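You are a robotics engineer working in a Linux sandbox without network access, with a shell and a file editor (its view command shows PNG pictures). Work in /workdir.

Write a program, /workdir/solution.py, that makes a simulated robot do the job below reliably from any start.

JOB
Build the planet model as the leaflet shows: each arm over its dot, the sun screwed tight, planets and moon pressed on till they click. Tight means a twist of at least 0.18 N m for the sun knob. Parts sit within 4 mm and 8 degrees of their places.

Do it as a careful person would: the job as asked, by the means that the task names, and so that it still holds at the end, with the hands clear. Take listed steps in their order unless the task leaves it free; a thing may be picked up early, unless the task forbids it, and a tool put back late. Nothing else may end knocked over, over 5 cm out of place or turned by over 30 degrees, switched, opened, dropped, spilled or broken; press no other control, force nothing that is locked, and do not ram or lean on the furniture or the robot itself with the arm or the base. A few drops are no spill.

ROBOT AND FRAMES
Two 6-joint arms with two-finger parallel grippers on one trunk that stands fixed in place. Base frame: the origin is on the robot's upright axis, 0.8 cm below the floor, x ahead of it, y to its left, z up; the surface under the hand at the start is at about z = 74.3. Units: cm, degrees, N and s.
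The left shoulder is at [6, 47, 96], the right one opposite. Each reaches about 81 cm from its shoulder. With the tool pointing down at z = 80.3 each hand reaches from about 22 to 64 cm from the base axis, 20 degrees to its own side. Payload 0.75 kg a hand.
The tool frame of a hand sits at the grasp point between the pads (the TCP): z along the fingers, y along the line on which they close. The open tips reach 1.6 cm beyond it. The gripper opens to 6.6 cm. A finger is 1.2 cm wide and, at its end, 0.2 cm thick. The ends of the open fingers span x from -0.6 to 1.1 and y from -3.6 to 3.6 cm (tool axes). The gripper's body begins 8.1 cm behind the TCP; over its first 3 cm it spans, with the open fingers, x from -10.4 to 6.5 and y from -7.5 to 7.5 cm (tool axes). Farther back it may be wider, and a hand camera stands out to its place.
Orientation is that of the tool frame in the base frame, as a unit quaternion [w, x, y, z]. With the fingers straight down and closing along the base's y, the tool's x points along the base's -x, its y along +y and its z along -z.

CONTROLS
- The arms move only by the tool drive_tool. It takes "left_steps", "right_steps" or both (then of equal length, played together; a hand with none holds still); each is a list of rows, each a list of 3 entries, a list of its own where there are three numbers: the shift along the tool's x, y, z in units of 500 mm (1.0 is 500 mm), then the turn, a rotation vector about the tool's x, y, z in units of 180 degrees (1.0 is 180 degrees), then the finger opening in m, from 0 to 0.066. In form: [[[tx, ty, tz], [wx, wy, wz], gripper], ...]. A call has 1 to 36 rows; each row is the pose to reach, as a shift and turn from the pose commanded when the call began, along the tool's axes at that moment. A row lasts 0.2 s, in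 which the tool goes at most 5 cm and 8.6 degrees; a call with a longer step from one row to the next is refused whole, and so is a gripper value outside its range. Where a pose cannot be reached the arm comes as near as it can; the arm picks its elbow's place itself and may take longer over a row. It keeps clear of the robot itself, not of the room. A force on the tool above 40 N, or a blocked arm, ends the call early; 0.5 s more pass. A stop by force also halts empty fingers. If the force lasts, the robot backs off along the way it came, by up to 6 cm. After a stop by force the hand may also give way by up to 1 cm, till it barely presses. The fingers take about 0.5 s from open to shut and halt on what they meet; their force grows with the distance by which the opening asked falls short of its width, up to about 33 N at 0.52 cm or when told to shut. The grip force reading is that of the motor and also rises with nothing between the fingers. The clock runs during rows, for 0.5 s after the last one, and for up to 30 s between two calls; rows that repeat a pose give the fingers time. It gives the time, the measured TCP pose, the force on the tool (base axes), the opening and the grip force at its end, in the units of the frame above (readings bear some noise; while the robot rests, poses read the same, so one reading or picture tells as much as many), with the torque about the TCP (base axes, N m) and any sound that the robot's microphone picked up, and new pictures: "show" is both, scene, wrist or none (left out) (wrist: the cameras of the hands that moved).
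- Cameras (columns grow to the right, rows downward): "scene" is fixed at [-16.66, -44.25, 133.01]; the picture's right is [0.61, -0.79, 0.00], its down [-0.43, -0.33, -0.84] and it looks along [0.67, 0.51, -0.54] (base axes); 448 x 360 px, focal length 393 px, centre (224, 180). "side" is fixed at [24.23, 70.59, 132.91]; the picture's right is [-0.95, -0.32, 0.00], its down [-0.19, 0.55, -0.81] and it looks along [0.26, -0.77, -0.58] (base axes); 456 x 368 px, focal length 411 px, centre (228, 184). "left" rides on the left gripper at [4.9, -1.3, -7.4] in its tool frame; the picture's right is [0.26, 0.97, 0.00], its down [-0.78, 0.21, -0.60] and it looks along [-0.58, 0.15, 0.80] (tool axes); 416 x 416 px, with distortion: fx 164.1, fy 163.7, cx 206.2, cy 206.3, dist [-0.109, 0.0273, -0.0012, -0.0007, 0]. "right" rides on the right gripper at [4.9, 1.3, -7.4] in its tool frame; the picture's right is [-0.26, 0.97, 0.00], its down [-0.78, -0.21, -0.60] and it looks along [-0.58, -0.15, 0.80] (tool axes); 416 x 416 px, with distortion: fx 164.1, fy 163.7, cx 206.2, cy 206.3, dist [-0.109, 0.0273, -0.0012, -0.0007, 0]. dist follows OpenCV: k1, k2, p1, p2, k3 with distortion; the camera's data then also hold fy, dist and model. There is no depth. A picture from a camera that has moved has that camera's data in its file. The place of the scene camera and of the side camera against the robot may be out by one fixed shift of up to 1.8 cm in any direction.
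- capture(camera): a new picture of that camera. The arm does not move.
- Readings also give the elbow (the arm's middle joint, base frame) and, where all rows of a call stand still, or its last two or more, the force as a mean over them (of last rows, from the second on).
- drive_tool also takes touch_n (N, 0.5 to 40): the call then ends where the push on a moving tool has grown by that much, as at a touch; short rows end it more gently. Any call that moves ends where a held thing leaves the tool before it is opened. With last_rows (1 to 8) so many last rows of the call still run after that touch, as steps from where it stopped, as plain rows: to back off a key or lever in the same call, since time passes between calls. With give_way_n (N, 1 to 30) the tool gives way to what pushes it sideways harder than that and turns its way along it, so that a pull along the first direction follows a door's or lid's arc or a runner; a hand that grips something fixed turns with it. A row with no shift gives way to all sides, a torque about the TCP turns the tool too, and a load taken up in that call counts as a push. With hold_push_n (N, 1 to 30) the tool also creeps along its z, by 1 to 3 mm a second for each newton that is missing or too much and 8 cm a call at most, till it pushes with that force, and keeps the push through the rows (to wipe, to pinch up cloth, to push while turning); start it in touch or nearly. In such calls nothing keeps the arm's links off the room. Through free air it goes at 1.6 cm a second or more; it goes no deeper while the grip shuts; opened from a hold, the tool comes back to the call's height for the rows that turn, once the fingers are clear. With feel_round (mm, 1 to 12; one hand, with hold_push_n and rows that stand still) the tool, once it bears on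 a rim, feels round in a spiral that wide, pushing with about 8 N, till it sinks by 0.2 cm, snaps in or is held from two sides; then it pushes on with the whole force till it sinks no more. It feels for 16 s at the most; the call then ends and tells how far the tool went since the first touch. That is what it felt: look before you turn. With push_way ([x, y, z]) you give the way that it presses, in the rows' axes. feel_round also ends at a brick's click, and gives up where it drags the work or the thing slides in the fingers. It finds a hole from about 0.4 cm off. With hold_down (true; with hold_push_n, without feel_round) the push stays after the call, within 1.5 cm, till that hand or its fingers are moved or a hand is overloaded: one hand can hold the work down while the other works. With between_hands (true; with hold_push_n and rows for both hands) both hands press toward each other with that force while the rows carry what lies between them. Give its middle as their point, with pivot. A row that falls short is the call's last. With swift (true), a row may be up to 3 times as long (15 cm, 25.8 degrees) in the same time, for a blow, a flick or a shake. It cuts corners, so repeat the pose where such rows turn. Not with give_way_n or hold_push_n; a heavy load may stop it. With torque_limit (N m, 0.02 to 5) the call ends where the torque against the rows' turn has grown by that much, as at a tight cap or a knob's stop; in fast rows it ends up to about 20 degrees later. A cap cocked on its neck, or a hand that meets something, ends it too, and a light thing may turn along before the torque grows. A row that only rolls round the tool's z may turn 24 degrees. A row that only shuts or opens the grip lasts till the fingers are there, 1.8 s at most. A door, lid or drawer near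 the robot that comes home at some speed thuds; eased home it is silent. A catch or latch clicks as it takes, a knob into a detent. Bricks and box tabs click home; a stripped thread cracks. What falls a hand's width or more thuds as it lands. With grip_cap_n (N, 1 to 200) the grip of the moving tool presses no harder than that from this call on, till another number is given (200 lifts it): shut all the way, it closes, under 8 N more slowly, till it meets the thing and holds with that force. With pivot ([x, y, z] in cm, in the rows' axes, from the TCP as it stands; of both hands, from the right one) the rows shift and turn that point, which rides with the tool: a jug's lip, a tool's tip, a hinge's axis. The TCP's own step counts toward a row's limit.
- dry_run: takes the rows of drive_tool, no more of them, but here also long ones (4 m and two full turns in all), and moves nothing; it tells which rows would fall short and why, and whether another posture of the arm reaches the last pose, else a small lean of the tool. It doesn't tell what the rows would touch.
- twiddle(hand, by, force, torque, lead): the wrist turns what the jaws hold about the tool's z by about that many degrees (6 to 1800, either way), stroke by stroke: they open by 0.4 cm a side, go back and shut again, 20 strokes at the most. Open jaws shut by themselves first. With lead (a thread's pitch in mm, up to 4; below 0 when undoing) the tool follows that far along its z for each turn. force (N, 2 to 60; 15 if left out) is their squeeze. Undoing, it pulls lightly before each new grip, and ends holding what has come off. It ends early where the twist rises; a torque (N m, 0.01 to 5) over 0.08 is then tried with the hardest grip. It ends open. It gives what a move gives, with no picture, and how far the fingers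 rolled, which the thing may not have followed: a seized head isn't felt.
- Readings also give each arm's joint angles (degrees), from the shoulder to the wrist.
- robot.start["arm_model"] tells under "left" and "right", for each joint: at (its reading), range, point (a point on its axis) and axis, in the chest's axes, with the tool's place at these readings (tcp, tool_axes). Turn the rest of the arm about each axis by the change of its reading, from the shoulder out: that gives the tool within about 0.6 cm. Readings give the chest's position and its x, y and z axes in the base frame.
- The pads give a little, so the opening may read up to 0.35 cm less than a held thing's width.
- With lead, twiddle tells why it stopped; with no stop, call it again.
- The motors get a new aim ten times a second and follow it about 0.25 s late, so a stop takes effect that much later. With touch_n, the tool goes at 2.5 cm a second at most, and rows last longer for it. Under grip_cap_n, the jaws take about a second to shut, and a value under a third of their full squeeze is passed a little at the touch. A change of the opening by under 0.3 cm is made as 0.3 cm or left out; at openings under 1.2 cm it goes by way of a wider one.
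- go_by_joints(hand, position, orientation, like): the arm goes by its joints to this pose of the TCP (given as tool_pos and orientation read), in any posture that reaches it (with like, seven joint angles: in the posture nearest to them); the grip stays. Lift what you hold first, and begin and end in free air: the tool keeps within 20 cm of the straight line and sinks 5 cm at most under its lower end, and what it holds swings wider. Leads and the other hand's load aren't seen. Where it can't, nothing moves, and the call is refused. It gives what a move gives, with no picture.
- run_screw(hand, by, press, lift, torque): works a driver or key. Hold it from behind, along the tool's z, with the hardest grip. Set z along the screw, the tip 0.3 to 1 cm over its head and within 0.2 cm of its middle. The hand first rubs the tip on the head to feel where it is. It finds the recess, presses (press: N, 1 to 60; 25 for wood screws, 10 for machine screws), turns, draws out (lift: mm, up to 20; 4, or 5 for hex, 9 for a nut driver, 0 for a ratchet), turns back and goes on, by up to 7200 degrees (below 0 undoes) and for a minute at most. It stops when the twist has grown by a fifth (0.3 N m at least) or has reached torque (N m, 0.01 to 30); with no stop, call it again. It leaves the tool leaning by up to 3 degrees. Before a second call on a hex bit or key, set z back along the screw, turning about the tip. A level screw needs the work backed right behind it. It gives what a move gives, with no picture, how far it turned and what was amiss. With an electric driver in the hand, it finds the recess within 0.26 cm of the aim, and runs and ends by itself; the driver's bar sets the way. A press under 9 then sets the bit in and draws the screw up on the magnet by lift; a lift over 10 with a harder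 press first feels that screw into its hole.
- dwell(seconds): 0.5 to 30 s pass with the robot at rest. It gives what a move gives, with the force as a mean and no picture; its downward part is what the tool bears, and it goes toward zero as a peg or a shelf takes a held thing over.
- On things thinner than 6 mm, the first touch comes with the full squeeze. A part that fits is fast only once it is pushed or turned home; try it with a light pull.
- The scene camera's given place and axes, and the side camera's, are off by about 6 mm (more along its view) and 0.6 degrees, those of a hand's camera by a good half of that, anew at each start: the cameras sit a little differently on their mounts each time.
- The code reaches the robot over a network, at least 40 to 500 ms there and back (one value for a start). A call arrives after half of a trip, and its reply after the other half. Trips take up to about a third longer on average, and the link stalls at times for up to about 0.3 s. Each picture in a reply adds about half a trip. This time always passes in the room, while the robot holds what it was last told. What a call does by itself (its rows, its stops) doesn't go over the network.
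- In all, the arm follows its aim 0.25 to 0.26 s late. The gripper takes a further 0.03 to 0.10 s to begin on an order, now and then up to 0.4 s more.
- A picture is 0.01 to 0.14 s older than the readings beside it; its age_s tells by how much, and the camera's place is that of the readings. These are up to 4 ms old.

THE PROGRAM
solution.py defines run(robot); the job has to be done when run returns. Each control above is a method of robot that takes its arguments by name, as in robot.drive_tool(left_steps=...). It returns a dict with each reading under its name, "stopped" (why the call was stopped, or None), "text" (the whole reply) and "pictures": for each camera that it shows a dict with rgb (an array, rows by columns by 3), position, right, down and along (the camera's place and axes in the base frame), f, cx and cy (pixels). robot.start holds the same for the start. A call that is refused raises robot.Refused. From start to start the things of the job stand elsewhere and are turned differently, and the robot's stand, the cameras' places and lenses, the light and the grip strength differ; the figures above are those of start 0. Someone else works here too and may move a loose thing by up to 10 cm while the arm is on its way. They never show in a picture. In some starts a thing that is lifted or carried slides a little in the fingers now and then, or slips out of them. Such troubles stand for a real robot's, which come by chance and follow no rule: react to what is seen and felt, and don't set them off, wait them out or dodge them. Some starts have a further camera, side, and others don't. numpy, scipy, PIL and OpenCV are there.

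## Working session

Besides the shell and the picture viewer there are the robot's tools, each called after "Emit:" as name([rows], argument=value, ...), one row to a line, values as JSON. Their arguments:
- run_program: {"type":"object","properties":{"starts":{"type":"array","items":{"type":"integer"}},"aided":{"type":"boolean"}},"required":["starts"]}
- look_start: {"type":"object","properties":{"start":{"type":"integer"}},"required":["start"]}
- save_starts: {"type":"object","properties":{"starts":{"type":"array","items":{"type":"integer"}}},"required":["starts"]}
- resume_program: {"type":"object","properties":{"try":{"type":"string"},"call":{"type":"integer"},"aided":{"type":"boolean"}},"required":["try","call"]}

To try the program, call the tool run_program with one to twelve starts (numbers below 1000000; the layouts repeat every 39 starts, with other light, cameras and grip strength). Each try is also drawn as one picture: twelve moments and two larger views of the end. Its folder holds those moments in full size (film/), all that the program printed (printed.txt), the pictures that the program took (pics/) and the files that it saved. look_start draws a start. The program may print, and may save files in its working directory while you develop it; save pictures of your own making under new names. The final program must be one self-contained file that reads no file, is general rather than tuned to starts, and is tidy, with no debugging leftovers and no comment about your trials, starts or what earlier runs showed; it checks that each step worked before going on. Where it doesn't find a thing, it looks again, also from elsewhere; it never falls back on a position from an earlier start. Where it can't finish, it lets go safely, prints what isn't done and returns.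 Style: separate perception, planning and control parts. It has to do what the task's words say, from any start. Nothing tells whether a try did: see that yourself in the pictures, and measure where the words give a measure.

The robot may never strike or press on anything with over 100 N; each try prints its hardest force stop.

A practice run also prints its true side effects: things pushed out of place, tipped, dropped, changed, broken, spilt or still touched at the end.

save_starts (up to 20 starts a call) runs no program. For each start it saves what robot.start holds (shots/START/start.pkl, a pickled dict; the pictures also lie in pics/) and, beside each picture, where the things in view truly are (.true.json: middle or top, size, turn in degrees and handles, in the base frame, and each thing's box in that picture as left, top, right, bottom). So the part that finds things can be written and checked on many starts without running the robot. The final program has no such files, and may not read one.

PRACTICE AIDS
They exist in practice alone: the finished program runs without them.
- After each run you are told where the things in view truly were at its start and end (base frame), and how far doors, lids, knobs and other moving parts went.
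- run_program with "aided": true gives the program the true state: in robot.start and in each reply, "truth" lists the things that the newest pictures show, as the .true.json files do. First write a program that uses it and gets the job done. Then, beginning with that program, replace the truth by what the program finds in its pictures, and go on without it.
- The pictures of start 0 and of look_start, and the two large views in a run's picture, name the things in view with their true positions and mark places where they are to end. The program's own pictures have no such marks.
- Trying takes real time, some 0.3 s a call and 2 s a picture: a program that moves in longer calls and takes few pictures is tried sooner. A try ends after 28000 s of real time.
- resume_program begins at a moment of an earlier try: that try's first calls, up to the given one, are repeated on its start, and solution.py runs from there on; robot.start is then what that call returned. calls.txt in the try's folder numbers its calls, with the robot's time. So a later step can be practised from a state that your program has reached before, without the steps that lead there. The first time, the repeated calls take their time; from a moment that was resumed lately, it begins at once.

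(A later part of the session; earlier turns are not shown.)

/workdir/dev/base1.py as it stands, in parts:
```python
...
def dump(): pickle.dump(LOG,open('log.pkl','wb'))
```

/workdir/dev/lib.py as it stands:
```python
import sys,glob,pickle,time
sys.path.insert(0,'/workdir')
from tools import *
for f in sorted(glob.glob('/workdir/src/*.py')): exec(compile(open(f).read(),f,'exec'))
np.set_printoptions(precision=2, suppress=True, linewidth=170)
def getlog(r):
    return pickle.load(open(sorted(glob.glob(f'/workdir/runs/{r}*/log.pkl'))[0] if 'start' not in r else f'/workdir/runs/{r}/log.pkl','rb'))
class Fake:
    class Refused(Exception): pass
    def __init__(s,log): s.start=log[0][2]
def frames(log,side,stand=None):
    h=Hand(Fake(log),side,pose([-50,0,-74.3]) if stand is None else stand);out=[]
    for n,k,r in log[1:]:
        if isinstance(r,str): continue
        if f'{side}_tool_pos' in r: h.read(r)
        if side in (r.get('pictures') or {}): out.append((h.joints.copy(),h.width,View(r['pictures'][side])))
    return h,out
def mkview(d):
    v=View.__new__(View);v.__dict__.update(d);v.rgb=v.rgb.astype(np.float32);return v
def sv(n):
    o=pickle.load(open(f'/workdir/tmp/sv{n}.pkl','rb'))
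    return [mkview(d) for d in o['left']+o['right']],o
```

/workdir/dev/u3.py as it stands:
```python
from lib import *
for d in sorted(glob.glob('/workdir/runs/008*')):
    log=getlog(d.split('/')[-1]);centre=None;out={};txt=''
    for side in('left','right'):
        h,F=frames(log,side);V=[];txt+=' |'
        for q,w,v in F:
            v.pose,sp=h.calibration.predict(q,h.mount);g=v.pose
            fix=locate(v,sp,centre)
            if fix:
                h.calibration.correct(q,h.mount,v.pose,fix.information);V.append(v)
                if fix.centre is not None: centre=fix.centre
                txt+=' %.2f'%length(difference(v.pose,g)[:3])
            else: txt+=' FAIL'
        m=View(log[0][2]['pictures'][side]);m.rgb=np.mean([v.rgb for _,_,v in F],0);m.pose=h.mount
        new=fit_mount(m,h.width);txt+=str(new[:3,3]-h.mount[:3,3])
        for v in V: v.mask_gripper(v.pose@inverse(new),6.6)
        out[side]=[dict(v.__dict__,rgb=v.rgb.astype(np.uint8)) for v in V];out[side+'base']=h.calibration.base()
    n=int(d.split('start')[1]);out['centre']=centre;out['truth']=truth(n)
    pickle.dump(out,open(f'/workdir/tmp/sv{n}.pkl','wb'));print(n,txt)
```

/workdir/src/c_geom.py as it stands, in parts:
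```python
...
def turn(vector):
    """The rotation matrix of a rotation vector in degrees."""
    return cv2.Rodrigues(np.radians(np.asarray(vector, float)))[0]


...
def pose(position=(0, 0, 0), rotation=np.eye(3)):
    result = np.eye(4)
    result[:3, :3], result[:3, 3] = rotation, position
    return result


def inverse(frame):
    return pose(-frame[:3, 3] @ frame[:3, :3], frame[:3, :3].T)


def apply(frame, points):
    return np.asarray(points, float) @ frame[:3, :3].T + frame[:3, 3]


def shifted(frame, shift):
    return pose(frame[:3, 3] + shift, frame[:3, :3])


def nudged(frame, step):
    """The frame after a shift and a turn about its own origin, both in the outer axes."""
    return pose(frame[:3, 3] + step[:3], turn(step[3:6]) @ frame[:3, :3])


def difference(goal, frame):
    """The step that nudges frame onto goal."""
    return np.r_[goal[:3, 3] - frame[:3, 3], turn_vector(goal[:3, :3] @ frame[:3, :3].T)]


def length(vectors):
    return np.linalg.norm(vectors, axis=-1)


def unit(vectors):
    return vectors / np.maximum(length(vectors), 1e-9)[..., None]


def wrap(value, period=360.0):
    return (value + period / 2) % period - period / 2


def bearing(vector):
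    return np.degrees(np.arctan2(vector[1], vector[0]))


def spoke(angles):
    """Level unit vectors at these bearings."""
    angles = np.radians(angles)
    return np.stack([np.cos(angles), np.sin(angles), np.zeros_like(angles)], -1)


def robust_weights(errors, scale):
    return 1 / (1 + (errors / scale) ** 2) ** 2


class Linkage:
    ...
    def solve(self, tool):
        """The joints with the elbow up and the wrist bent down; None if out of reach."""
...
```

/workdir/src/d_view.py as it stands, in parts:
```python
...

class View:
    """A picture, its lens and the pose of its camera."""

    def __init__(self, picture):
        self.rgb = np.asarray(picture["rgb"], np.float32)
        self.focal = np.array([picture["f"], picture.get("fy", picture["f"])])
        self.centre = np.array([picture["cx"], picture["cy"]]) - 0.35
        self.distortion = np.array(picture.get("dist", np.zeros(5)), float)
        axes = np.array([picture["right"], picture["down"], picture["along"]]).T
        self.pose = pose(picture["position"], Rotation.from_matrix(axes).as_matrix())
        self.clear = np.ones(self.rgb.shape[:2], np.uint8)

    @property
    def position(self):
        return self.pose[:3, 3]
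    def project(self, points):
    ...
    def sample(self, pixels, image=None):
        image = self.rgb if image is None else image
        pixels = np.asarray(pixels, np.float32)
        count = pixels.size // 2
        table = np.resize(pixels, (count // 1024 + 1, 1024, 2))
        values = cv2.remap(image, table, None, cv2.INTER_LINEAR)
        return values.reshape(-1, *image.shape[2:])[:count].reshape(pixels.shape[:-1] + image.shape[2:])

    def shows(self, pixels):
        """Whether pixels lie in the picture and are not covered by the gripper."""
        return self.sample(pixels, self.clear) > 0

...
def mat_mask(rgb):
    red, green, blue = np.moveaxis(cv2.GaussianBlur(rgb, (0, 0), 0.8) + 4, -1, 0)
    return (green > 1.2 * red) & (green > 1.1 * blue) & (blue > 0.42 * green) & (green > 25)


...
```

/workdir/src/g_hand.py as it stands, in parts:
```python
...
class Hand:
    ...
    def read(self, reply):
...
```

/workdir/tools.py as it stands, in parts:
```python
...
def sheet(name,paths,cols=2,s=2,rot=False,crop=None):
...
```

View /workdir/tmp/a.png

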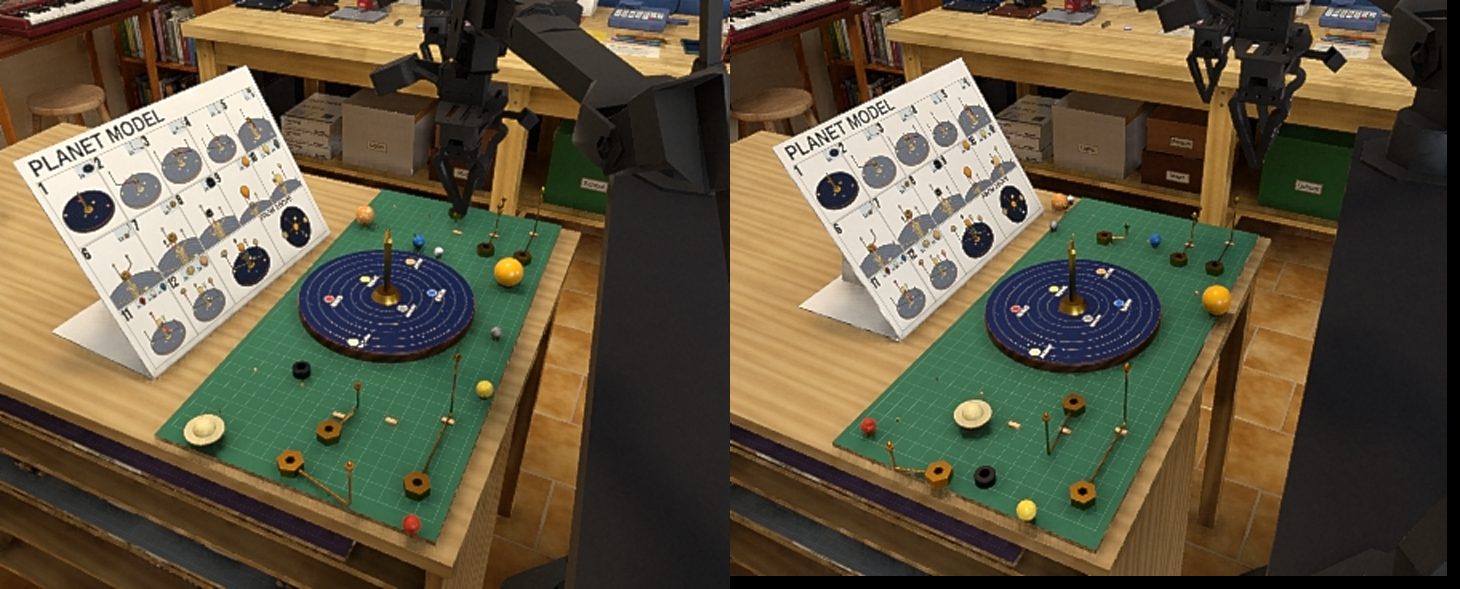

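```bash
cd /workdir && git init -q 2>/dev/null; mv src/c_geom.py src/b_geom.py && rm src/b_kit.py && cat > src/c_kit.py <<'EOF'


# ======================================================================================
# The kit
# ======================================================================================

GRID_PITCH, MAT_THICKNESS, MAT_COLOUR = 2.033, 0.8, np.array([74, 128, 92])
DIAL_RADIUS, DIAL_TOP = 12.8, 1.645
RING_RADII = np.array([11.585, 9.985, 8.385, 6.785, 5.185, 3.785])
POST_FOOT, POST_SHOULDER, POST_TOP = 2.65, 11.5, 12.7
HUB_FLAT, HUB_HOLE, HUB_HEIGHT, HUB_COLOUR = 1.3, 0.55, 1.3, (140, 100, 28)
ROD_RADIUS, CUP_RADIUS, CUP_TOP, PIN_LENGTH = 0.17, 0.5, 12.05, 0.6
SOCKET_RADIUS = 0.5
LEAFLET_WIDTH, LEAFLET_RISE = 42.0, np.array([15.0, 0, 26.0])

# From the bottom up: the bearing of the arm's dot, and how far out its pins stand.
ARMS = {"saturn": (180, [11.6]), "jupiter": (0, [10.0]), "mars": (120, [8.4]),
        "earth": (300, [6.8, 9.8]), "venus": (60, [5.2]), "mercury": (240, [3.8])}
# In the leaflet's order: the radius, the height of the middle and the colour.
BALLS = {"sun": (2.1, 2.2, (240, 180, 30)),
         "venus": (0.95, 1.33, (225, 205, 75)), "mercury": (0.8, 1.1, (135, 130, 120)),
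         "mars": (0.9, 1.22, (175, 55, 35)), "moon": (0.7, 0.93, (215, 215, 205)),
         "earth": (1.0, 1.4, (45, 105, 165)),
         "saturn": (1.3, 1.6, (237, 217, 152)), "jupiter": (1.6, 1.9, (225, 160, 90))}


def line(start, end, radius=0.0, pitch=0.3):
    """Samples of a sharp edge, or of both flanks of a rod: point, direction, signed radius."""
    start, end = np.array(start, float), np.array(end, float)
    count = int(length(end - start) / pitch) + 1
    return [np.r_[start + (end - start) * (k + 0.5) / count, unit(end - start), flank]
            for k in range(count) for flank in {radius, -radius}]


def circle(centre, radius, count=24):
    return [np.r_[centre + radius * spoke(angle), spoke(angle + 90), 0]
            for angle in np.arange(count) * 360 / count]


def hexagon(height, flat):
    corners = Z * height + spoke(np.arange(30, 391, 60.0)) * flat / np.cos(np.pi / 6)
    return [sample for a, b in zip(corners, corners[1:]) for sample in line(a, b)]


def beads(start, end, radius):
    """Spheres (centre, radius) that fill a rod."""
    count = int(length(np.subtract(end, start)) / max(radius, 0.5)) + 2
    return [np.r_[point, radius] for point in np.linspace(start, end, count)]


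def wreath(centre, radius, thickness, count=12):
    return [np.r_[centre + radius * spoke(angle), thickness] for angle in np.arange(count) * 360 / count]


class Thing:
    """A rigid thing: its edges and the spheres that fill it, in its own frame, and its pose.

    radius is half the width at which it is gripped, and foot the height of its origin
    when it stands; a round thing is a sphere of that radius.
    """

    def __init__(self, name, kind, edges, body, radius=0.0, foot=0.0, colour=None):
        self.name, self.kind, self.radius, self.foot, self.colour = name, kind, radius, foot, colour
        self.edges, self.body = np.reshape(edges, (-1, 7)), np.array(body)
        self.round = kind in ("ball", "knob")
        self.pose, self.fitted = None, False

    def __str__(self):
        return f"{self.name} {self.kind}"

    def spheres(self, frame=None):
        return np.c_[apply(self.pose if frame is None else frame, self.body[:, :3]), self.body[:, 3]]

    def outline(self, eye):
        """Points and directions of the edges as they are seen from a point of its frame."""
        points, directions = self.edges[:, :3], self.edges[:, 3:6]
        points = points + self.edges[:, 6:] * unit(np.cross(directions, points - eye))
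        if not self.round:
            return points, directions
        sights = unit(eye - points)
        seen = (length(np.cross(points, sights)) > self.radius) | ((points * sights).sum(1) > 0)
        sine, axis = self.radius / length(eye), unit(eye)
        side = unit(np.cross(axis, X))
        outward = spoke(np.arange(0, 360, 10.0))[:, :2] @ [side, np.cross(axis, side)]
        rim = self.radius * (axis * sine + outward * np.sqrt(max(1 - sine ** 2, 0)))
        return np.r_[rim, points[seen]], np.r_[np.cross(axis, outward), directions[seen]]


def hub_height(name):
    """The height of the middle of an arm's hub in the finished model."""
    return POST_FOOT + (list(ARMS).index(name) + 0.5) * HUB_HEIGHT


def make_arm(name):
    reaches, cup = ARMS[name][1], CUP_TOP - hub_height(name)
    rods = [([1.6, 0, 0], [reaches[0], 0, 0]), ([reaches[0], 0, 0], [reaches[0], 0, cup - 0.3])]
    for reach in reaches[1:]:
        rods += [([reaches[0], 0, cup - 1.5], [reach, 0, cup - 1.5]),
                 ([reach, 0, cup - 1.5], [reach, 0, cup - 0.3])]
    edges = hexagon(HUB_HEIGHT / 2, HUB_FLAT) + hexagon(HUB_HEIGHT / 2, HUB_HOLE)
    body = wreath(0, 0.8, 0.65, 6)
    for start, end in rods:
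        edges += line(start, end, ROD_RADIUS)
        body += beads(start, end, 0.25)
    for reach in reaches:
        edges += circle(np.array([reach, 0, cup]), CUP_RADIUS, 12)
        body += [[reach, 0, cup, PIN_LENGTH]]
    return Thing(name, "arm", edges, body, HUB_FLAT, HUB_HEIGHT / 2, HUB_COLOUR)


def make_ball(name):
    radius, foot, colour = BALLS[name]
    edges, body = [], [[0, 0, 0, radius], [0, 0, SOCKET_RADIUS - foot, SOCKET_RADIUS]]
    if name == "saturn":
        edges, body = circle(0, 2.2, 48), body + wreath(0, 1.9, 0.3, 20)
    return Thing(name, "knob" if name == "sun" else "ball", edges, body, radius, foot, colour)


def make_collar():
    return Thing("spacer", "collar", circle(0.6 * Z, 1.2, 36) + circle(0.6 * Z, 0.6, 18),
                 wreath(0, 0.6, 0.6, 6), 1.2, 0.6, (39, 43, 37))


def make_dial():
    body = beads(POST_FOOT * Z, (POST_TOP - 0.6) * Z, 0.6) + wreath(DIAL_TOP * Z, 1.0, 1.0, 6)
    for radius in np.arange(DIAL_RADIUS - 1.3, 2, -1.8):
        body += wreath(0.3 * Z, radius, 1.6, int(3.5 * radius))
    return Thing("star", "dial", [], body)


def make_leaflet():
    left, right = Y * LEAFLET_WIDTH / 2, -Y * LEAFLET_WIDTH / 2
    edges = line(left, right, pitch=1.0)
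    for corner in (left, right):
        edges += line(corner, corner + LEAFLET_RISE, pitch=1.0)
    body, behind = [], np.cross(Y, unit(LEAFLET_RISE))
    for share in np.linspace(0.04, 0.96, 13):
        row = share * LEAFLET_RISE + 1.3 * behind
        body += [np.r_[point, 1.8] for point in np.linspace(row + left - Y, row + right + Y, 18)]
    return Thing("standing", "leaflet", edges, body)


def make_parts():
    """The loose parts in the order in which the leaflet has them fitted."""
    return [make_arm(name) for name in ARMS] + [make_collar()] + [make_ball(name) for name in BALLS]
EOF
python3 - <<'EOF'
s=open('/workdir/src/d_view.py').read()
s=s.replace('''        self.clear = np.ones(self.rgb.shape[:2], np.uint8)
''','''        self.clear = np.ones(self.rgb.shape[:2], np.uint8)
        mat = self.rgb[mat_mask(self.rgb)]
        self.tones = tone(self.rgb * (MAT_COLOUR / np.median(mat, 0) if len(mat) > 500 else 1))
''')
s=s.replace('''class View:
''','''def tone(rgb):
    """Colours as brightness, redness and blueness, scaled so that distances are telling."""
    mixture = np.array([[0.33, 1.4, 0], [0.34, -1.4, -1.1], [0.33, 0, 1.1]])
    return (np.log(np.asarray(rgb) + 20.0) @ mixture).astype(np.float32)


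class View:
''')
open('/workdir/src/d_view.py','w').write(s)
s=open('/workdir/dev/lib.py').read()
s=s.replace("v.rgb=v.rgb.astype(np.float32);return v","v.rgb=v.rgb.astype(np.float32);v.tones=tone(v.rgb*MAT_COLOUR/np.median(v.rgb[mat_mask(v.rgb)],0));return v")
open('/workdir/dev/lib.py','w').write(s)
EOF
cat > src/e_find.py <<'EOF'


# ======================================================================================
# Perception: where the things are
# ======================================================================================

def spread_of(shift, height, tilt, yaw):
    """The covariance of a pose from its standard deviations."""
    return np.diag(np.square([shift, shift, height, tilt, tilt, yaw]))


def edge_profiles(thing, frame, view, offsets):
    """For the thing's visible edge points: where they lie, their normals in the picture,
    and how steeply the colour changes across the edge at these offsets (pixels)."""
    points, directions = thing.outline(apply(inverse(frame), view.position))
    points = apply(frame, points)
    pixels = view.project(points)
    along = unit(view.project(points + 0.05 * directions @ frame[:3, :3].T) - pixels)
    normals = along[:, ::-1] * [1, -1]
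    seen = view.shows(pixels - 2 * normals) & view.shows(pixels + 2 * normals)
    spots = pixels[seen, None] + offsets[:, None] * normals[seen, None]
    across, lengthwise = (length(view.sample(spots + 0.8 * way[seen, None], view.tones)
                                 - view.sample(spots - 0.8 * way[seen, None], view.tones))
                          for way in (normals, along))
    return points[seen], normals[seen], np.maximum(across - lengthwise, 0)


def fit_edges(thing, frame, views, spread, windows=(3, 3, 2, 2, 1.5, 1.2, 1.2, 1.2)):
    """The pose near frame, known to the covariance spread, that lays the thing's edges on
    those in the pictures; windows are the widths (pixels) of the successive searches."""
    guess, prior = frame, np.linalg.inv(spread)
    for window in windows:
        information, pull = prior.copy(), prior @ difference(guess, frame)
        offsets = np.arange(-2.5 * window, 2.5 * window + 0.01, 0.5)
        for view in views:
            points, normals, steepness = edge_profiles(thing, frame, view, offsets)
            votes = np.square(steepness) * np.exp(-0.5 * (offsets / window) ** 2) + 1e-6
            misses = 1.3 * (votes @ offsets) / votes.sum(1)
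            slopes = np.stack([((view.project(points + 0.01 * way) - view.project(points)) * normals).sum(1)
                               for way in np.eye(3)], 1) / 0.01
            slopes = np.c_[slopes, np.radians(np.cross(points - frame[:3, 3], slopes))]
            weighted = slopes.T * np.tanh(votes.max(1) / 0.03) * robust_weights(misses, 1.5 * window)
            information += weighted @ slopes
            pull += weighted @ misses
        frame = nudged(frame, np.linalg.solve(information, pull))
    return frame


def edge_support(thing, frame, views):
    """For each visible edge point, from 0 to 1, how clearly an edge shows just there."""
    offsets = np.array([-0.5, 0.5, -4, 4])
    steepness = np.concatenate([edge_profiles(thing, frame, view, offsets)[2] for view in views])
    return np.tanh(np.maximum(steepness[:, :2].max(1) - steepness[:, 2:].min(1), 0) ** 2 / 0.02)


def best_views(views, point, count=7):
    """The nearest of the views that show a point from well above."""
    showing = [view for view in views
               if view.shows(view.project(point[None]))[0] and unit(view.position - point)[2] > 0.35]
    return sorted(showing, key=lambda view: length(view.position - point))[:count]


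class Mosaic:
    """What most of the views agree on in level planes over a patch of the table."""

    STEP = 0.2

    def __init__(self, views, low, high):
        self.views, self.layers = views, {}
        self.points = np.stack(np.meshgrid(*(np.arange(a, b, self.STEP) for a, b in zip(low, high)), [0],
                                           indexing="ij"), -1)[:, :, 0]

    def layer(self, height):
        height = round(height / 0.4) * 0.4
        if height not in self.layers:
            stack = []
            for view in self.views:
                pixels = view.project(self.points + Z * height)
                seen = view.shows(pixels) & (unit(view.position - self.points)[..., 2] > 0.5)
                stack.append(np.where(seen[..., None], view.sample(pixels, view.tones), np.float32(9)))
            stack = np.sort(stack, 0)
            middle = np.maximum((stack < 9).sum(0, keepdims=True) - 1, 0) // 2
            self.layers[height] = cv2.GaussianBlur(np.take_along_axis(stack, middle, 0)[0], (0, 0), 0.7)
        return self.layers[height]

    def discs(self, colour, radius, height, count):
        """The likeliest middles of discs of a colour that stand out from their surroundings."""
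        layer = self.layer(height)
        alike, score = np.exp(-np.square(length((layer - tone(colour)) * [0.7, 1, 1]) / 0.45)), []
        for way in spoke(np.arange(0, 360, 30.0))[:, :2] / self.STEP:
            inner, outer = (tuple(np.round(way * reach).astype(int)) for reach in (0.7 * radius, radius + 0.5))
            contrast = length(np.roll(layer, inner, (0, 1)) - np.roll(layer, outer, (0, 1)))
            score.append(np.roll(alike, inner, (0, 1)) * np.tanh(contrast / 0.25))
        score = np.mean(np.sqrt(score), 0) ** 2
        peaks = (score == ndimage.maximum_filter(score, 9)) & (score > 0.15)
        return list(self.points[peaks][np.argsort(-score[peaks])[:count]] + Z * height)


def likeness(part, frame, views):
    """From 0 to 1, how well the part's colour shows where it would be."""
    face = part.radius * 0.72 * spoke(np.arange(0, 360, 30.0))
    face = apply(frame, face * 0.7 if part.round else face + Z * part.foot)
    tones = np.array([view.sample(view.project(face), view.tones) for view in views])
    return np.exp(-np.square(length((np.median(tones, (0, 1)) - tone(part.colour)) * [0.7, 1, 1]) / 0.45))


def merit(part, frame, views):
    """From 0 to 1, how well the pictures bear out the part at this pose."""
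    support = edge_support(part, frame, views)
    return support.sum() / (len(support) + 10) * likeness(part, frame, views) ** 0.5


def guesses(part, mosaic, count):
    """Fitted poses of look-alikes of a round part, a collar or a hub, with their views."""
    result = []
    rise = 0 if part.round else part.foot
    for height in (part.foot + rise, min(part.foot, part.radius) + rise - MAT_THICKNESS):
        for point in mosaic.discs(part.colour, 2.2 if part.name == "saturn" else part.radius, height, count):
            views = best_views(mosaic.views, point)
            if len(views) < 2:
                continue
            starts = [pose(point - Z * rise, turn(Z * yaw)) for yaw in range(0, 60 if part.kind == "hub" else 1, 15)]
            tilt = 12 if len(part.edges) else 0.01
            frame = max((fit_edges(part, start, views, spread_of(0.5, 0.5, tilt, 15 if part.kind == "hub" else 0.01))
                         for start in starts), key=lambda fitted: merit(part, fitted, views))
            result.append((merit(part, frame, views), frame, views))
    return result
EOF
cat > dev/u6.py <<'EOF'
from lib import *
hub=Thing('any','hub',hexagon(HUB_HEIGHT / 2, HUB_FLAT) + hexagon(HUB_HEIGHT / 2, HUB_HOLE),[],HUB_FLAT,HUB_HEIGHT/2,HUB_COLOUR)
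for n in map(int,sys.argv[1:]):
    V,o=sv(n);t0=time.time();c=o['centre'];m=Mosaic(V,c+[-28,-42],c+[34,42])
    for p in make_parts()[6:]+[hub]:
        G=sorted(guesses(p,m,9 if p is hub else 3),key=lambda g:-g[0])
        if p is hub: print([(round(float(g[0]),2),g[1][:3,3].round(1).tolist()) for g in G]);continue
        t=apply(o['M'],o['truth'][str(p)]['centre'])
        print(p,G[0][1][:3,3]-t*[1,1,0],[(round(float(g[0]),2),round(float(length(g[1][:3,3]-t)),1)) for g in G])
    print(time.time()-t0)
EOF
cd dev; python3 u6.py 6 35
```

```text
spacer collar [0.38 0.32 0.12] [(0.85, 0.7), (0.84, 0.9), (0.23, 31.1), (0.22, 35.0), (0.21, 31.2), (0.07, 37.1)]
sun knob [-0.2  -0.23  2.46] [(0.82, 0.4), (0.82, 0.4)]
venus ball [-0.28  0.37  0.73] [(0.81, 0.6), (0.8, 0.6), (0.41, 27.0), (0.35, 35.2), (0.22, 34.9), (0.19, 60.7)]
mercury ball [ 0.11 -0.33  1.27] [(0.92, 0.5), (0.92, 0.5), (0.63, 17.4), (0.41, 17.6), (0.3, 18.3), (0.21, 20.7)]
mars ball [0.04 0.57 1.2 ] [(0.91, 0.6)]
moon ball [-0.07 -0.33  1.08] [(0.95, 0.4), (0.95, 0.4), (0.94, 32.2), (0.41, 37.5), (0.36, 36.2), (0.24, 37.9)]
earth ball [ 0.06 -0.46  1.7 ] [(0.67, 0.7), (0.67, 0.7)]
saturn ball [0.26 0.4  1.86] [(0.58, 0.6), (0.58, 0.6), (0.37, 34.5), (0.36, 33.7), (0.35, 31.6), (0.29, 11.0)]
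jupiter ball [-0.54 -0.67  0.73] [(0.54, 0.9), (0.5, 0.6), (0.34, 2.0), (0.27, 58.4), (0.22, 52.5), (0.17, 52.8)]
[(0.95, [-8.5, 19.2, 0.6]), (0.95, [-8.5, 19.2, 0.6]), (0.94, [-3.2, 21.4, 0.6]), (0.94, [-3.2, 21.4, 0.6]), (0.93, [-15.5, 23.4, 0.7]), (0.93, [-15.5, 23.4, 0.6]), (0.92, [-16.2, -8.0, 0.7]), (0.92, [-16.2, -8.0, 0.7]), (0.9, [-2.2, -33.4, 0.6]), (0.9, [-2.2, -33.4, 0.6]), (0.89, [-14.5, -37.3, 0.7]), (0.88, [-14.5, -37.3, 0.7]), (0.47, [1.9, -6.6, -0.4]), (0.46, [1.5, -6.3, 0.3]), (0.3, [-18.9, -22.1, 0.8]), (0.28, [-20.6, 13.5, -0.0]), (0.17, [32.6, -46.9, 0.4]), (0.11, [-22.4, -46.8, 0.7])]
6.739688396453857
spacer collar [ 0.33  0.72 -0.01] [(0.83, 1.0), (0.82, 1.0), (0.33, 61.0), (0.32, 27.4), (0.24, 25.8), (0.03, 65.1)]
sun knob [-0.38  0.07  2.46] [(0.91, 0.5), (0.91, 0.5)]
venus ball [0.18 0.65 1.51] [(0.89, 0.7), (0.88, 0.7), (0.22, 45.3), (0.2, 42.0), (0.2, 42.1), (0.12, 46.0)]
mercury ball [ 0.05 -0.48  1.31] [(0.64, 0.6), (0.6, 0.7), (0.44, 34.2), (0.37, 20.7), (0.37, 19.9), (0.28, 11.4)]
mars ball [0.57 0.5  1.22] [(0.84, 0.8)]
moon ball [-16.52  43.2    1.62] [(0.93, 46.3), (0.82, 0.8), (0.76, 0.8), (0.39, 21.1), (0.35, 39.2), (0.25, 20.2)]
earth ball [-0.23 -0.31  1.58] [(0.87, 0.5), (0.87, 0.6)]
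saturn ball [0.29 0.39 1.97] [(0.65, 0.7), (0.65, 0.7), (0.31, 45.3), (0.3, 52.6), (0.3, 45.6), (0.21, 29.9)]
jupiter ball [ 0.14 -0.74  0.89] [(0.57, 0.8), (0.56, 0.8), (0.24, 47.0), (0.22, 61.7), (0.11, 46.3)]
[(0.95, [-6.5, 21.6, 0.7]), (0.95, [-6.5, 21.6, 0.7]), (0.94, [-13.5, 33.6, 0.6]), (0.94, [-13.5, 33.6, 0.7]), (0.93, [-13.4, -15.7, 0.7]), (0.93, [-13.4, -15.7, 0.6]), (0.87, [-7.3, -15.7, 0.6]), (0.87, [-7.3, -15.7, 0.6]), (0.84, [2.4, 37.8, 0.5]), (0.84, [2.4, 37.8, 0.5]), (0.78, [6.7, -17.0, 0.7]), (0.78, [6.7, -17.0, 0.6]), (0.48, [3.7, 4.4, 0.2]), (0.46, [3.7, 4.4, -0.4]), (0.33, [-9.2, 38.4, 0.0]), (0.19, [-20.1, -36.4, 0.8]), (0.18, [-7.2, -32.4, 1.6]), (0.13, [-24.6, -30.6, -0.2])]
6.515045881271362
```

```bash
cd /workdir && python3 - <<'EOF'
s=open('src/c_kit.py').read()
s=s.replace("2.033, 0.8","2.0, 0.8").replace("12.8, 1.645","12.8, 1.62").replace("np.array([11.585, 9.985, 8.385, 6.785, 5.185, 3.785])","np.array([11.4, 9.825, 8.25, 6.675, 5.1, 3.725])")
open('src/c_kit.py','w').write(s)
EOF
cd dev && python3 u3.py | cut -c1-150 && cat > u7.py <<'EOF'
from lib import *
D={}
for n in (6,14,18,30,35,36,16,26,15,10):
    V,o=sv(n);c=o['centre'];m=Mosaic(V,c+[-28,-42],c+[34,42]);A=[];B=[];R=[]
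    yaw=(bearing(o['leftbase'][:3,0])+bearing(o['rightbase'][:3,0]))/2
    d=o['truth']['star dial'];M=pose([0,0,0],turn(Z*yaw));M=shifted(M,np.r_[o['centre'],0]-apply(M,[*d['centre'][:2],d['foot_top_z'][0]]))
    for p in make_parts()[6:]:
        T=o['truth'][str(p)];t=apply(M,T['centre'])
        G=sorted([g for g in guesses(p,m,3) if length(g[1][:3,3]-t)<1.5],key=lambda g:-g[0])
        if not G: print('miss',n,p);continue
        if T['tilt']<3:
            A.append(complex(*T['centre'][:2]));B.append(complex(*G[0][1][:2,3]))
            f,vs=G[0][1:];face=p.radius * 0.72 * spoke(np.arange(0, 360, 30.0));face = apply(f, face * 0.7 if p.round else face + Z * p.foot)
            D.setdefault(str(p),[]).append(np.r_[f[2,3]-T['foot_top_z'][0]+d['foot_top_z'][0],np.median([v.sample(v.project(face),v.tones) for v in vs],(0,1))])
    A=np.array(A);B=np.array(B);x=np.linalg.lstsq(np.c_[A,np.ones(len(A))],B,rcond=None)[0]
    print(n,abs(x[0]).round(4),np.abs(A*x[0]+x[1]-B),abs(complex(*d['centre'][:2])*x[0]+x[1]-complex(*c)).round(2))
    r=x[0]/abs(x[0]);s=(B-A*r).mean();o['M']=pose([s.real,s.imag,-d['foot_top_z'][0]],turn(Z*np.degrees(np.angle(r))));pickle.dump(o,open(f'/workdir/tmp/sv{n}.pkl','wb'))
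mix=np.array([[0.33, 1.4, 0], [0.34, -1.4, -1.1], [0.33, 0, 1.1]])
for k,v in D.items(): v=np.array(v);print(k,v[:,0].mean().round(2),v.std(0),np.exp(v[:,1:].mean(0)@np.linalg.inv(mix))-20)
EOF
python3 u7.py
```

```text
10  | 0.84 0.91 0.31 0.07 0.06 0.03 0.04 0.05[ 0.25  0.03 -0.21] | 2.56 0.76 0.51 0.21 0.08 0.10 0.11 0.14[-0.15  0.14  0.07]
14  | 1.00 0.87 0.41 0.31 0.07 0.02 0.05 0.08[ 0.63 -0.4  -0.31] | 2.08 0.36 0.08 0.29 0.07 0.08 0.05 0.12[-0.2  -0.11  0.28]
15  | 1.64 0.64 0.66 0.26 0.05 0.04 0.04 0.11[ 0.23 -0.15  0.39] | 2.94 1.06 0.19 0.12 0.06 0.04 0.09 0.09[-0.55 -0.43  0.52]
16  | 1.49 0.16 0.14 0.14 0.08 0.07 0.12 0.12[-0.01 -0.14  0.54] | 1.88 0.37 0.51 0.23 0.08 0.14 0.06 0.16[-0.08 -0.1  -0.06]
18  | 0.59 0.43 0.17 0.14 0.03 0.11 0.05 0.08[-0.13 -0.28 -0.03] | 0.90 0.62 0.33 0.18 0.15 0.10 0.06 0.12[ 0.32  0.17 -0.63]
26  | 1.40 0.68 0.95 0.11 0.04 0.02 0.04 0.05[ 0.1  -0.03  0.2 ] | 1.96 0.91 0.28 0.25 0.05 0.05 0.12 0.09[-0.46  0.23  0.21]
30  | 0.36 0.55 0.29 0.17 0.06 0.05 0.06 0.12[ 0.25 -0.14 -0.25] | 1.10 0.71 0.44 0.25 0.15 0.15 0.11 0.15[-0.35 -0.17  0.12]
35  | 1.26 0.63 0.12 0.05 0.04 0.04 0.05 0.08[-0.08  0.25  0.38] | 0.69 0.53 0.40 0.15 0.06 0.09 0.05 0.06[-0.28 -0.01  0.46]
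36  | 1.06 0.26 0.30 0.22 0.07 0.08 0.05 0.12[-0.13 -0.08  0.05] | 1.27 0.30 0.61 0.18 0.04 0.09 0.07 0.19[-0.04  0.01  0.11]
6  | 1.18 0.35 0.52 0.14 0.02 0.06 0.05 0.05[ 0.12 -0.3  -0.37] | 1.13 0.52 0.30 0.12 0.09 0.08 0.05 0.24[-0.32  0.15  0.39]
6 1.0005 [0.22 0.03 0.08 0.03 0.06 0.02 0.05 0.05] 0.09
14 1.0016 [0.14 0.03 0.04 0.07 0.09 0.01 0.04 0.02] 0.05
18 1.0 [0.24 0.09 0.05 0.07 0.11 0.07 0.04 0.04] 0.07
miss 30 mercury ball
30 1.0021 [0.14 0.05 0.05 0.04 0.04 0.01 0.08 0.06] 0.07
35 1.0005 [0.11 0.01 0.08 0.04 0.06 0.11 0.07 0.06] 0.04
36 0.9997 [0.06 0.07 0.03 0.06 0.02 0.08 0.01 0.06] 0.05
16 0.9992 [0.04 0.05 0.05 0.04 0.02 0.04 0.02 0.09] 0.06
26 0.9995 [0.04 0.04 0.05 0.07 0.04 0.08 0.03 0.04] 0.04
15 0.9997 [0.05 0.08 0.02 0.02 0.06 0.07 0.04 0.03 0.02] 0.05
10 0.9999 [0.06 0.04 0.02 0.11 0.03 0.11 0.05 0.03 0.05] 0.05
spacer collar 0.06 [0.14 0.13 0.05 0.02] [48.31 45.18 39.06]
sun knob 2.41 [0.04 0.09 0.1  0.26] [242.42 190.41  42.66]
venus ball 1.48 [0.05 0.05 0.09 0.1 ] [241.82 218.35  89.58]
mercury ball 1.27 [0.07 0.03 0.02 0.01] [162.14 156.16 143.67]
mars ball 1.24 [0.06 0.07 0.09 0.02] [193.76  68.88  43.16]
moon ball 1.15 [0.08 0.05 0.03 0.03] [247.98 242.89 230.11]
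earth ball 1.6 [0.1  0.06 0.05 0.06] [ 63.91 126.94 188.9 ]
saturn ball 1.77 [0.05 0.04 0.07 0.05] [239.54 226.68 164.53]
jupiter ball 2.12 [0.04 0.04 0.09 0.03] [239.91 183.36 106.5 ]
```

```bash
cd /workdir/dev && cat >> lib.py <<'EOF'
def crop(v,point,half,size=300,draw=(),up=True):
    """virtual pinhole looking at point; half = cm half-width"""
    a=unit(point-v.position);r=unit(np.cross(a,Z)) if abs(a[2])<.98 else unit(np.cross(a,X));d=np.cross(a,r)
    g=np.linspace(-half,half,size);P=point+g[None,:,None]*r+g[:,None,None]*d
    im=cv2.remap(v.rgb,v.project(P).astype(np.float32),None,cv2.INTER_CUBIC).clip(0,255).astype(np.uint8)
    for k,Q in enumerate(draw):
        w=Q-v.position;w=w*length(point-v.position)/(w@a)[:,None]
        for x,y in np.c_[w@r,w@d]/half*(size-1)/2+(size-1)/2:
            if abs(x)<1e4 and abs(y)<1e4: cv2.circle(im,(int(round(x)),int(round(y))),1 if size>330 else 0,[(255,0,255),(0,255,255),(255,0,0)][k%3],-1)
    return im
def outl(p,f,v): return apply(f,p.outline(apply(inverse(f),v.position))[0])
def true_pose(t,M):
    p=[p for p in make_parts() if str(p)==t['name']][0]
    c=np.array([*t['centre'][:2],t['foot_top_z'][0]+p.foot])
    if p.kind=='arm': c-=(t['size'][0]/2-1.3)*spoke(t['yaw'])
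    return M@pose(c,turn(Z*t['yaw']))
EOF
cat > u8.py <<'EOF'
from lib import *
ims=[]
for n,name,off,half,k in ((10,'earth arm',[5,0,2.5],7,2),(16,'earth arm',[5,0,2.5],7,2),(6,'venus arm',[2.5,0,1.5],4.5,2),(6,'dial',[0,0,8],7,2),(6,'saturn ball',[0,0,0],3,1),(6,'spacer collar',[0,0,0],2.5,1)):
    V,o=sv(n)
    if name=='dial': f=pose(np.r_[o['centre'],0]);dr=lambda v:[apply(f,[[0,0,z] for z in(POST_FOOT,POST_SHOULDER,POST_TOP)])]
    else:
        p=[p for p in make_parts() if str(p)==name][0];f=true_pose(o['truth'][name],o['M']);dr=lambda v:[outl(p,f,v)]
    c=apply(f,off);B=best_views(V,c,5);B.sort(key=lambda v:unit(v.position-c)[2])
    ims+=[crop(v,c,half,300,dr(v)) for v in B[:k]]
sheet('a',ims,5,1)
EOF
python3 u8.py
```

```text
(no output)
```

View /workdir/tmp/a.png

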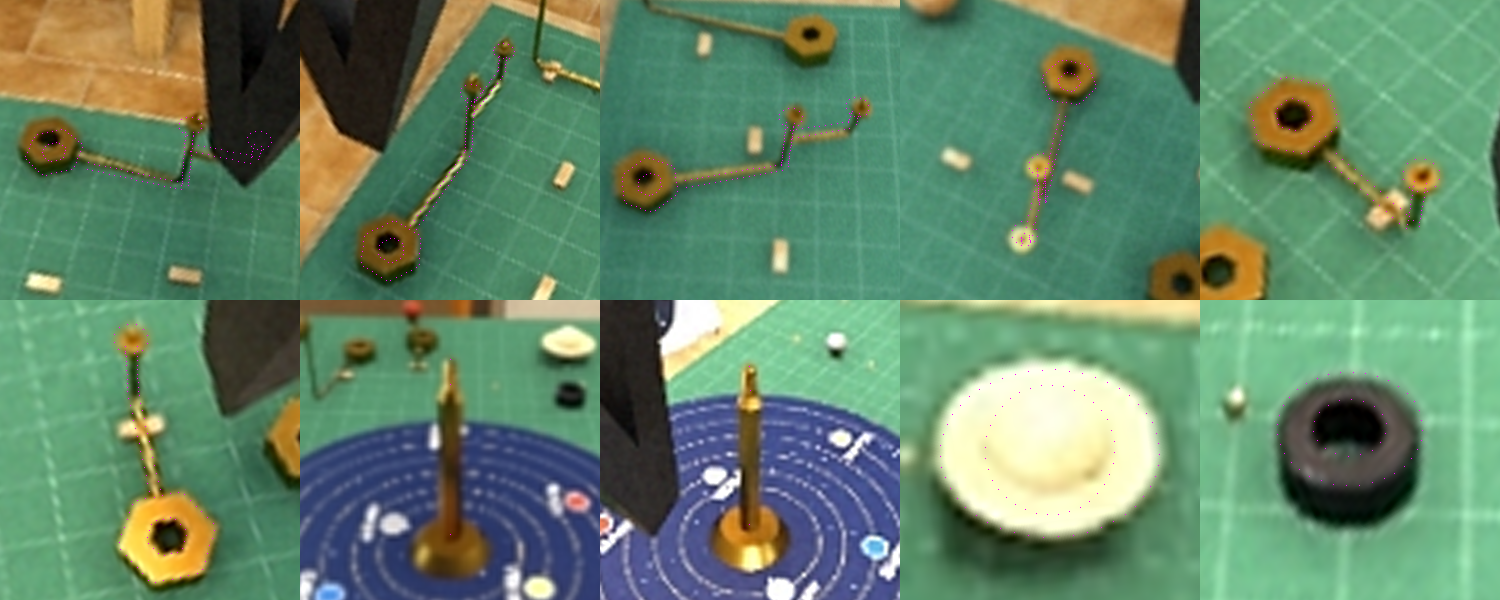

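```bash
cd /workdir && python3 - <<'EOF'
s=open('src/c_kit.py').read()
a=s.index('BALLS = {');b=s.index('def line(')
s=s[:a]+'''BALLS = {"sun": (2.1, 2.2, (242, 188, 40)),
         "venus": (0.95, 1.33, (240, 217, 88)), "mercury": (0.8, 1.1, (160, 154, 142)),
         "mars": (0.9, 1.22, (192, 68, 43)), "moon": (0.7, 0.93, (245, 240, 227)),
         "earth": (1.0, 1.4, (63, 125, 187)),
         "saturn": (1.3, 1.6, (239, 226, 164)), "jupiter": (1.6, 1.9, (238, 181, 105))}


'''+s[b:]
s=s.replace("POST_FOOT, POST_SHOULDER, POST_TOP = 2.65, 11.5, 12.7","POST_FOOT, POST_SHOULDER, POST_TOP = 2.62, 10.4, 12.7")
s=s.replace('''def make_arm(name):
''','''def make_hub():
    return Thing("bare", "hub", hexagon(HUB_HEIGHT / 2, HUB_FLAT) + hexagon(HUB_HEIGHT / 2, HUB_HOLE),
                 wreath(0, 0.8, 0.65, 6), HUB_FLAT, HUB_HEIGHT / 2, HUB_COLOUR)


def make_arm(name):
''').replace('''    edges = hexagon(HUB_HEIGHT / 2, HUB_FLAT) + hexagon(HUB_HEIGHT / 2, HUB_HOLE)
    body = wreath(0, 0.8, 0.65, 6)
''','''    edges, body = list(make_hub().edges), list(make_hub().body)
''')
s=s.replace('''    return Thing("spacer", "collar", circle(0.6 * Z, 1.2, 36) + circle(0.6 * Z, 0.6, 18),
                 wreath(0, 0.6, 0.6, 6), 1.2, 0.6, (39, 43, 37))''','''    edges = circle(0.6 * Z, 1.2) + circle(-0.6 * Z, 1.2) + circle(0.6 * Z, 0.6) + line(-0.6 * Z, 0.6 * Z, 1.2)
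    return Thing("spacer", "collar", edges, wreath(0, 0.6, 0.6, 6), 1.2, 0.6, (48, 45, 42))''')
open('src/c_kit.py','w').write(s)
s=open('src/e_find.py').read()
a=s.index('def guesses(')
s=s[:a]+'''def look_alikes(part, mosaic, count):
    """Fitted poses of what may be this ball, collar or hub."""
    rise, yaws = (0 if part.round else part.foot), (0, 20, 40) if part.kind == "hub" else (0,)
    spread = spread_of(0.5, 0.5, 15 if len(part.edges) else 0.01, 15 if part.kind == "hub" else 0.01)
    radius = max(part.radius, length(part.body[:, :2]).max() + 0.3)
    for height in (part.foot + rise, min(part.foot, part.radius) + rise - MAT_THICKNESS):
        for point in mosaic.discs(part.colour, radius, height, count):
            views = best_views(mosaic.views, point)
            if len(views) > 1:
                yield max((fit_edges(part, pose(point - Z * rise, turn(Z * yaw)), views, spread) for yaw in yaws),
                          key=lambda fitted: merit(part, fitted, views))


def arms_on(hub, arms, views):
    """For each arm, its best pose with its hub at this one, and the evidence for that."""
    views, stub = best_views(views, hub[:3, 3]), make_arm("mercury")
    spread = spread_of(0.1, 0.1, 8, 3)
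    turned = [fit_edges(stub, hub @ pose(rotation=turn(Z * yaw)), views, spread, (2, 2, 1.2))
              for yaw in range(0, 360, 60)]
    start = max(turned, key=lambda frame: edge_support(stub, frame, views).sum())
    for arm in arms:
        frame = fit_edges(arm, start, views, spread)
        support = edge_support(arm, frame, views)
        yield arm, frame, (support - 0.4).sum() / (50 * len(views))


def find_parts(parts, mosaic, taken=()):
    """The poses of those parts that the mosaic shows, away from the spheres taken."""
    def free(frame):
        return not len(taken) or (length(taken[:, :3] - frame[:3, 3]) - taken[:, 3]).min() > 0.2

    offers, arms = [], [part for part in parts if part.kind == "arm"]
    for part in [part for part in parts if part.kind != "arm"] + [make_hub()] * bool(arms):
        tried = []
        for frame in look_alikes(part, mosaic, 9 if part.kind == "hub" else 5):
            worth = merit(part, frame, best_views(mosaic.views, frame[:3, 3]))
            if worth < 0.4 or not free(frame):
                continue
            if part.kind != "hub":
                offers.append((part, frame, worth * (1 + part.body[:, 3].sum())))
            elif all(length(frame[:3, 3] - point) > 1 for point in tried):
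                offers += [(arm, fitted, 10 + evidence)
                           for arm, fitted, evidence in arms_on(frame, arms, mosaic.views) if evidence > 0.25]
                tried.append(frame[:3, 3])
    found = {}
    for part, frame, _ in sorted(offers, key=lambda offer: -offer[2]):
        if part not in found and free(frame):
            found[part], taken = frame, np.r_[np.reshape(taken, (-1, 4)), part.spheres(frame)]
    return found


def find_leaflet(leaflet, mosaic):
    """The leaflet's pose, from the front edge of the paper that shows behind the mat."""
    layer = mosaic.layer(0.0)
    paper = (length(layer[..., 1:]) < 0.3) & (layer[..., 0] > tone(MAT_COLOUR)[0] + 0.3) & (layer[..., 0] < 8)
    labels, count = ndimage.label(ndimage.binary_opening(paper, iterations=2))
    if not count:
        return None
    points = mosaic.points[labels == np.bincount(labels[labels > 0]).argmax()]
    yaw = max(np.arange(-30, 30.0), key=lambda a: np.percentile((points - points.mean(0)) @ spoke(a), 0.5))
    near, far = np.percentile(points @ turn(Z * yaw), [0.5, 99.5], axis=0)
    guess = pose(turn(Z * yaw) @ [near[0] - 0.4, (near[1] + far[1]) / 2, -MAT_THICKNESS], turn(Z * yaw))
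    return fit_edges(leaflet, guess, mosaic.views, spread_of(2, 0.01, 0.01, 5), (9, 9, 6, 6, 4, 3, 2, 2))


def find_dial_yaw(centre, views):
    """The dial's turn, at which its coloured dots lie on the right rings."""
    yaws, scores = np.arange(0, 360, 0.5), []
    for (angle, _), radius in zip(ARMS.values(), RING_RADII):
        dots = np.r_[centre, DIAL_TOP] + radius * spoke(yaws + angle)
        spots = dots[:, None] + np.r_[0.45 * spoke(np.arange(0, 360, 30.0)), [[0, 0, 0]]]
        levels = []
        for view in best_views(views, np.r_[centre, DIAL_TOP]):
            pixels = view.project(spots)
            brightness = view.sample(pixels, view.tones)[..., 0]
            levels.append(np.clip(brightness - np.median(brightness), 0, 0.7) * view.shows(pixels))
        scores.append(np.square(np.mean(levels, 2)).mean(0))
    return yaws[ndimage.gaussian_filter1d(np.sum(scores, 0), 4, mode="wrap").argmax()]
'''
s=s.replace('''    support = edge_support(part, frame, views)
    return support.sum() / (len''','''    if not views:
        return 0.0
    support = edge_support(part, frame, views)
    return support.sum() / (len''')
open('src/e_find.py','w').write(s)
EOF
cat > dev/u6.py <<'EOF'
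from lib import *
for n in map(int,sys.argv[1:]):
    V,o=sv(n);t0=time.time();c=o['centre'];m=Mosaic(V,c+[-28,-42],c+[34,42])
    dial=make_dial();yaw=find_dial_yaw(c,V);dial.pose=pose(np.r_[c,0],turn(Z*yaw));lf=make_leaflet();lf.pose=find_leaflet(lf,m)
    P=make_parts();F=find_parts(P,m,np.r_[dial.spheres(),lf.spheres()]);my=bearing(o['M'][:3,0])
    txt='%d yaw %.1f leaflet %s %.0f sup %.2f:'%(n,wrap(yaw-my-o['truth']['star dial']['yaw']),lf.pose[:2,3]-c,bearing(lf.pose[:3,0]),edge_support(lf,lf.pose,V).mean())
    for p in P:
        if p not in F: txt+=f' MISS({p})';continue
        t=true_pose(o['truth'][str(p)],o['M']);e=length(t[:2,3]-F[p][:2,3]);txt+=' %.1f'%e
        if e>.6: txt+=f'({p})'
        if p.kind=='arm': txt+='/%.0f/%.0f'%(wrap(bearing(t[:3,0])-bearing(F[p][:3,0])),np.degrees(np.arccos(F[p][2,2]))-o['truth'][str(p)]['tilt'])
    print(txt,'%.0fs'%(time.time()-t0))
    o['found']={str(p):f for p,f in F.items()};o['found'][str(dial)]=dial.pose;o['found'][str(lf)]=lf.pose;pickle.dump(o,open(f'/workdir/tmp/sv{n}.pkl','wb'))
EOF
cd dev; (python3 u6.py 6 14 18 30 35 > ../tmp/o1 &  python3 u6.py 36 16 26 15 10 >../tmp/o2; wait); cat ../tmp/o1 ../tmp/o2
```

```text
6 yaw 0.2 leaflet [20.08  1.8 ] -9 sup 0.88: 0.1/-0/-0 0.2/-0/-1 0.1/0/0 0.2/0/2 0.0/-0/1 0.1/0/3 0.1 0.0 0.1 0.0 0.1 0.0 0.0 0.0 0.9(jupiter ball) 9s
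14 yaw 0.5 leaflet [21.73  6.27] -10 sup 0.89: 0.1/-1/5 0.0/-0/-0 0.0/-1/1 0.0/-1/2 0.0/-0/2 0.0/0/4 0.1 0.0 0.0 0.1 0.1 0.0 0.3 0.0 0.1 9s
18 yaw 0.4 leaflet [20.98  5.2 ] -6 sup 0.90: 0.0/-1/2 0.3/0/-0 0.1/0/0 0.2/-1/1 0.1/-0/1 0.1/0/6 0.1 0.1 0.1 0.1 0.1 0.2 0.1 0.0 0.0 10s
30 yaw -0.1 leaflet [20.07  5.59] 4 sup 0.88: 0.1/-0/1 0.0/0/-0 0.1/-0/1 0.3/0/1 0.1/0/2 0.0/0/2 0.1 0.1 0.0 0.1 0.0 0.1 0.1 0.0 0.0 10s
35 yaw -0.4 leaflet [19.72 -6.14] -1 sup 0.90: 0.0/0/2 0.0/0/0 0.0/0/1 0.1/0/2 0.1/2/1 0.1/-0/3 0.1 0.0 0.1 0.0 0.1 0.1 0.1 0.0 0.2 9s
36 yaw 0.2 leaflet [20.94  1.64] -5 sup 0.88: 0.1/-1/6 0.2/-0/-1 0.1/-0/1 0.2/0/1 0.0/-1/1 0.1/-1/3 0.1 0.1 0.0 0.1 0.0 0.2 0.1 0.0 0.1 10s
16 yaw 0.0 leaflet [22.03  2.95] 14 sup 0.87: 0.1/-0/2 0.2/-0/-0 0.1/-0/1 0.3/0/1 0.0/-0/1 0.0/-0/2 MISS(spacer collar) 0.0 0.1 0.0 0.0 0.0 0.0 0.0 0.1 10s
26 yaw -0.2 leaflet [22.03  6.87] 8 sup 0.88: 0.0/-0/2 0.0/-0/1 0.0/0/0 0.0/0/2 0.0/-0/2 0.1/-1/2 0.0 0.1 0.0 0.1 0.1 0.1 0.1 0.0 0.0 9s
15 yaw 0.1 leaflet [19.87 -3.7 ] 10 sup 0.91: 0.1/0/0 0.1/1/0 0.1/-0/1 0.1/0/3 0.1/-0/6 MISS(mercury arm) 0.1 0.1 0.0 0.0 0.1 0.1 0.0 0.0 0.0 9s
10 yaw -0.4 leaflet [20.63 -5.19] 1 sup 0.90: 0.0/0/0 0.0/0/-0 0.0/0/2 0.3/-0/2 0.1/1/0 0.1/0/2 0.0 0.0 0.0 0.1 0.0 0.1 0.0 0.0 0.1 9s
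```

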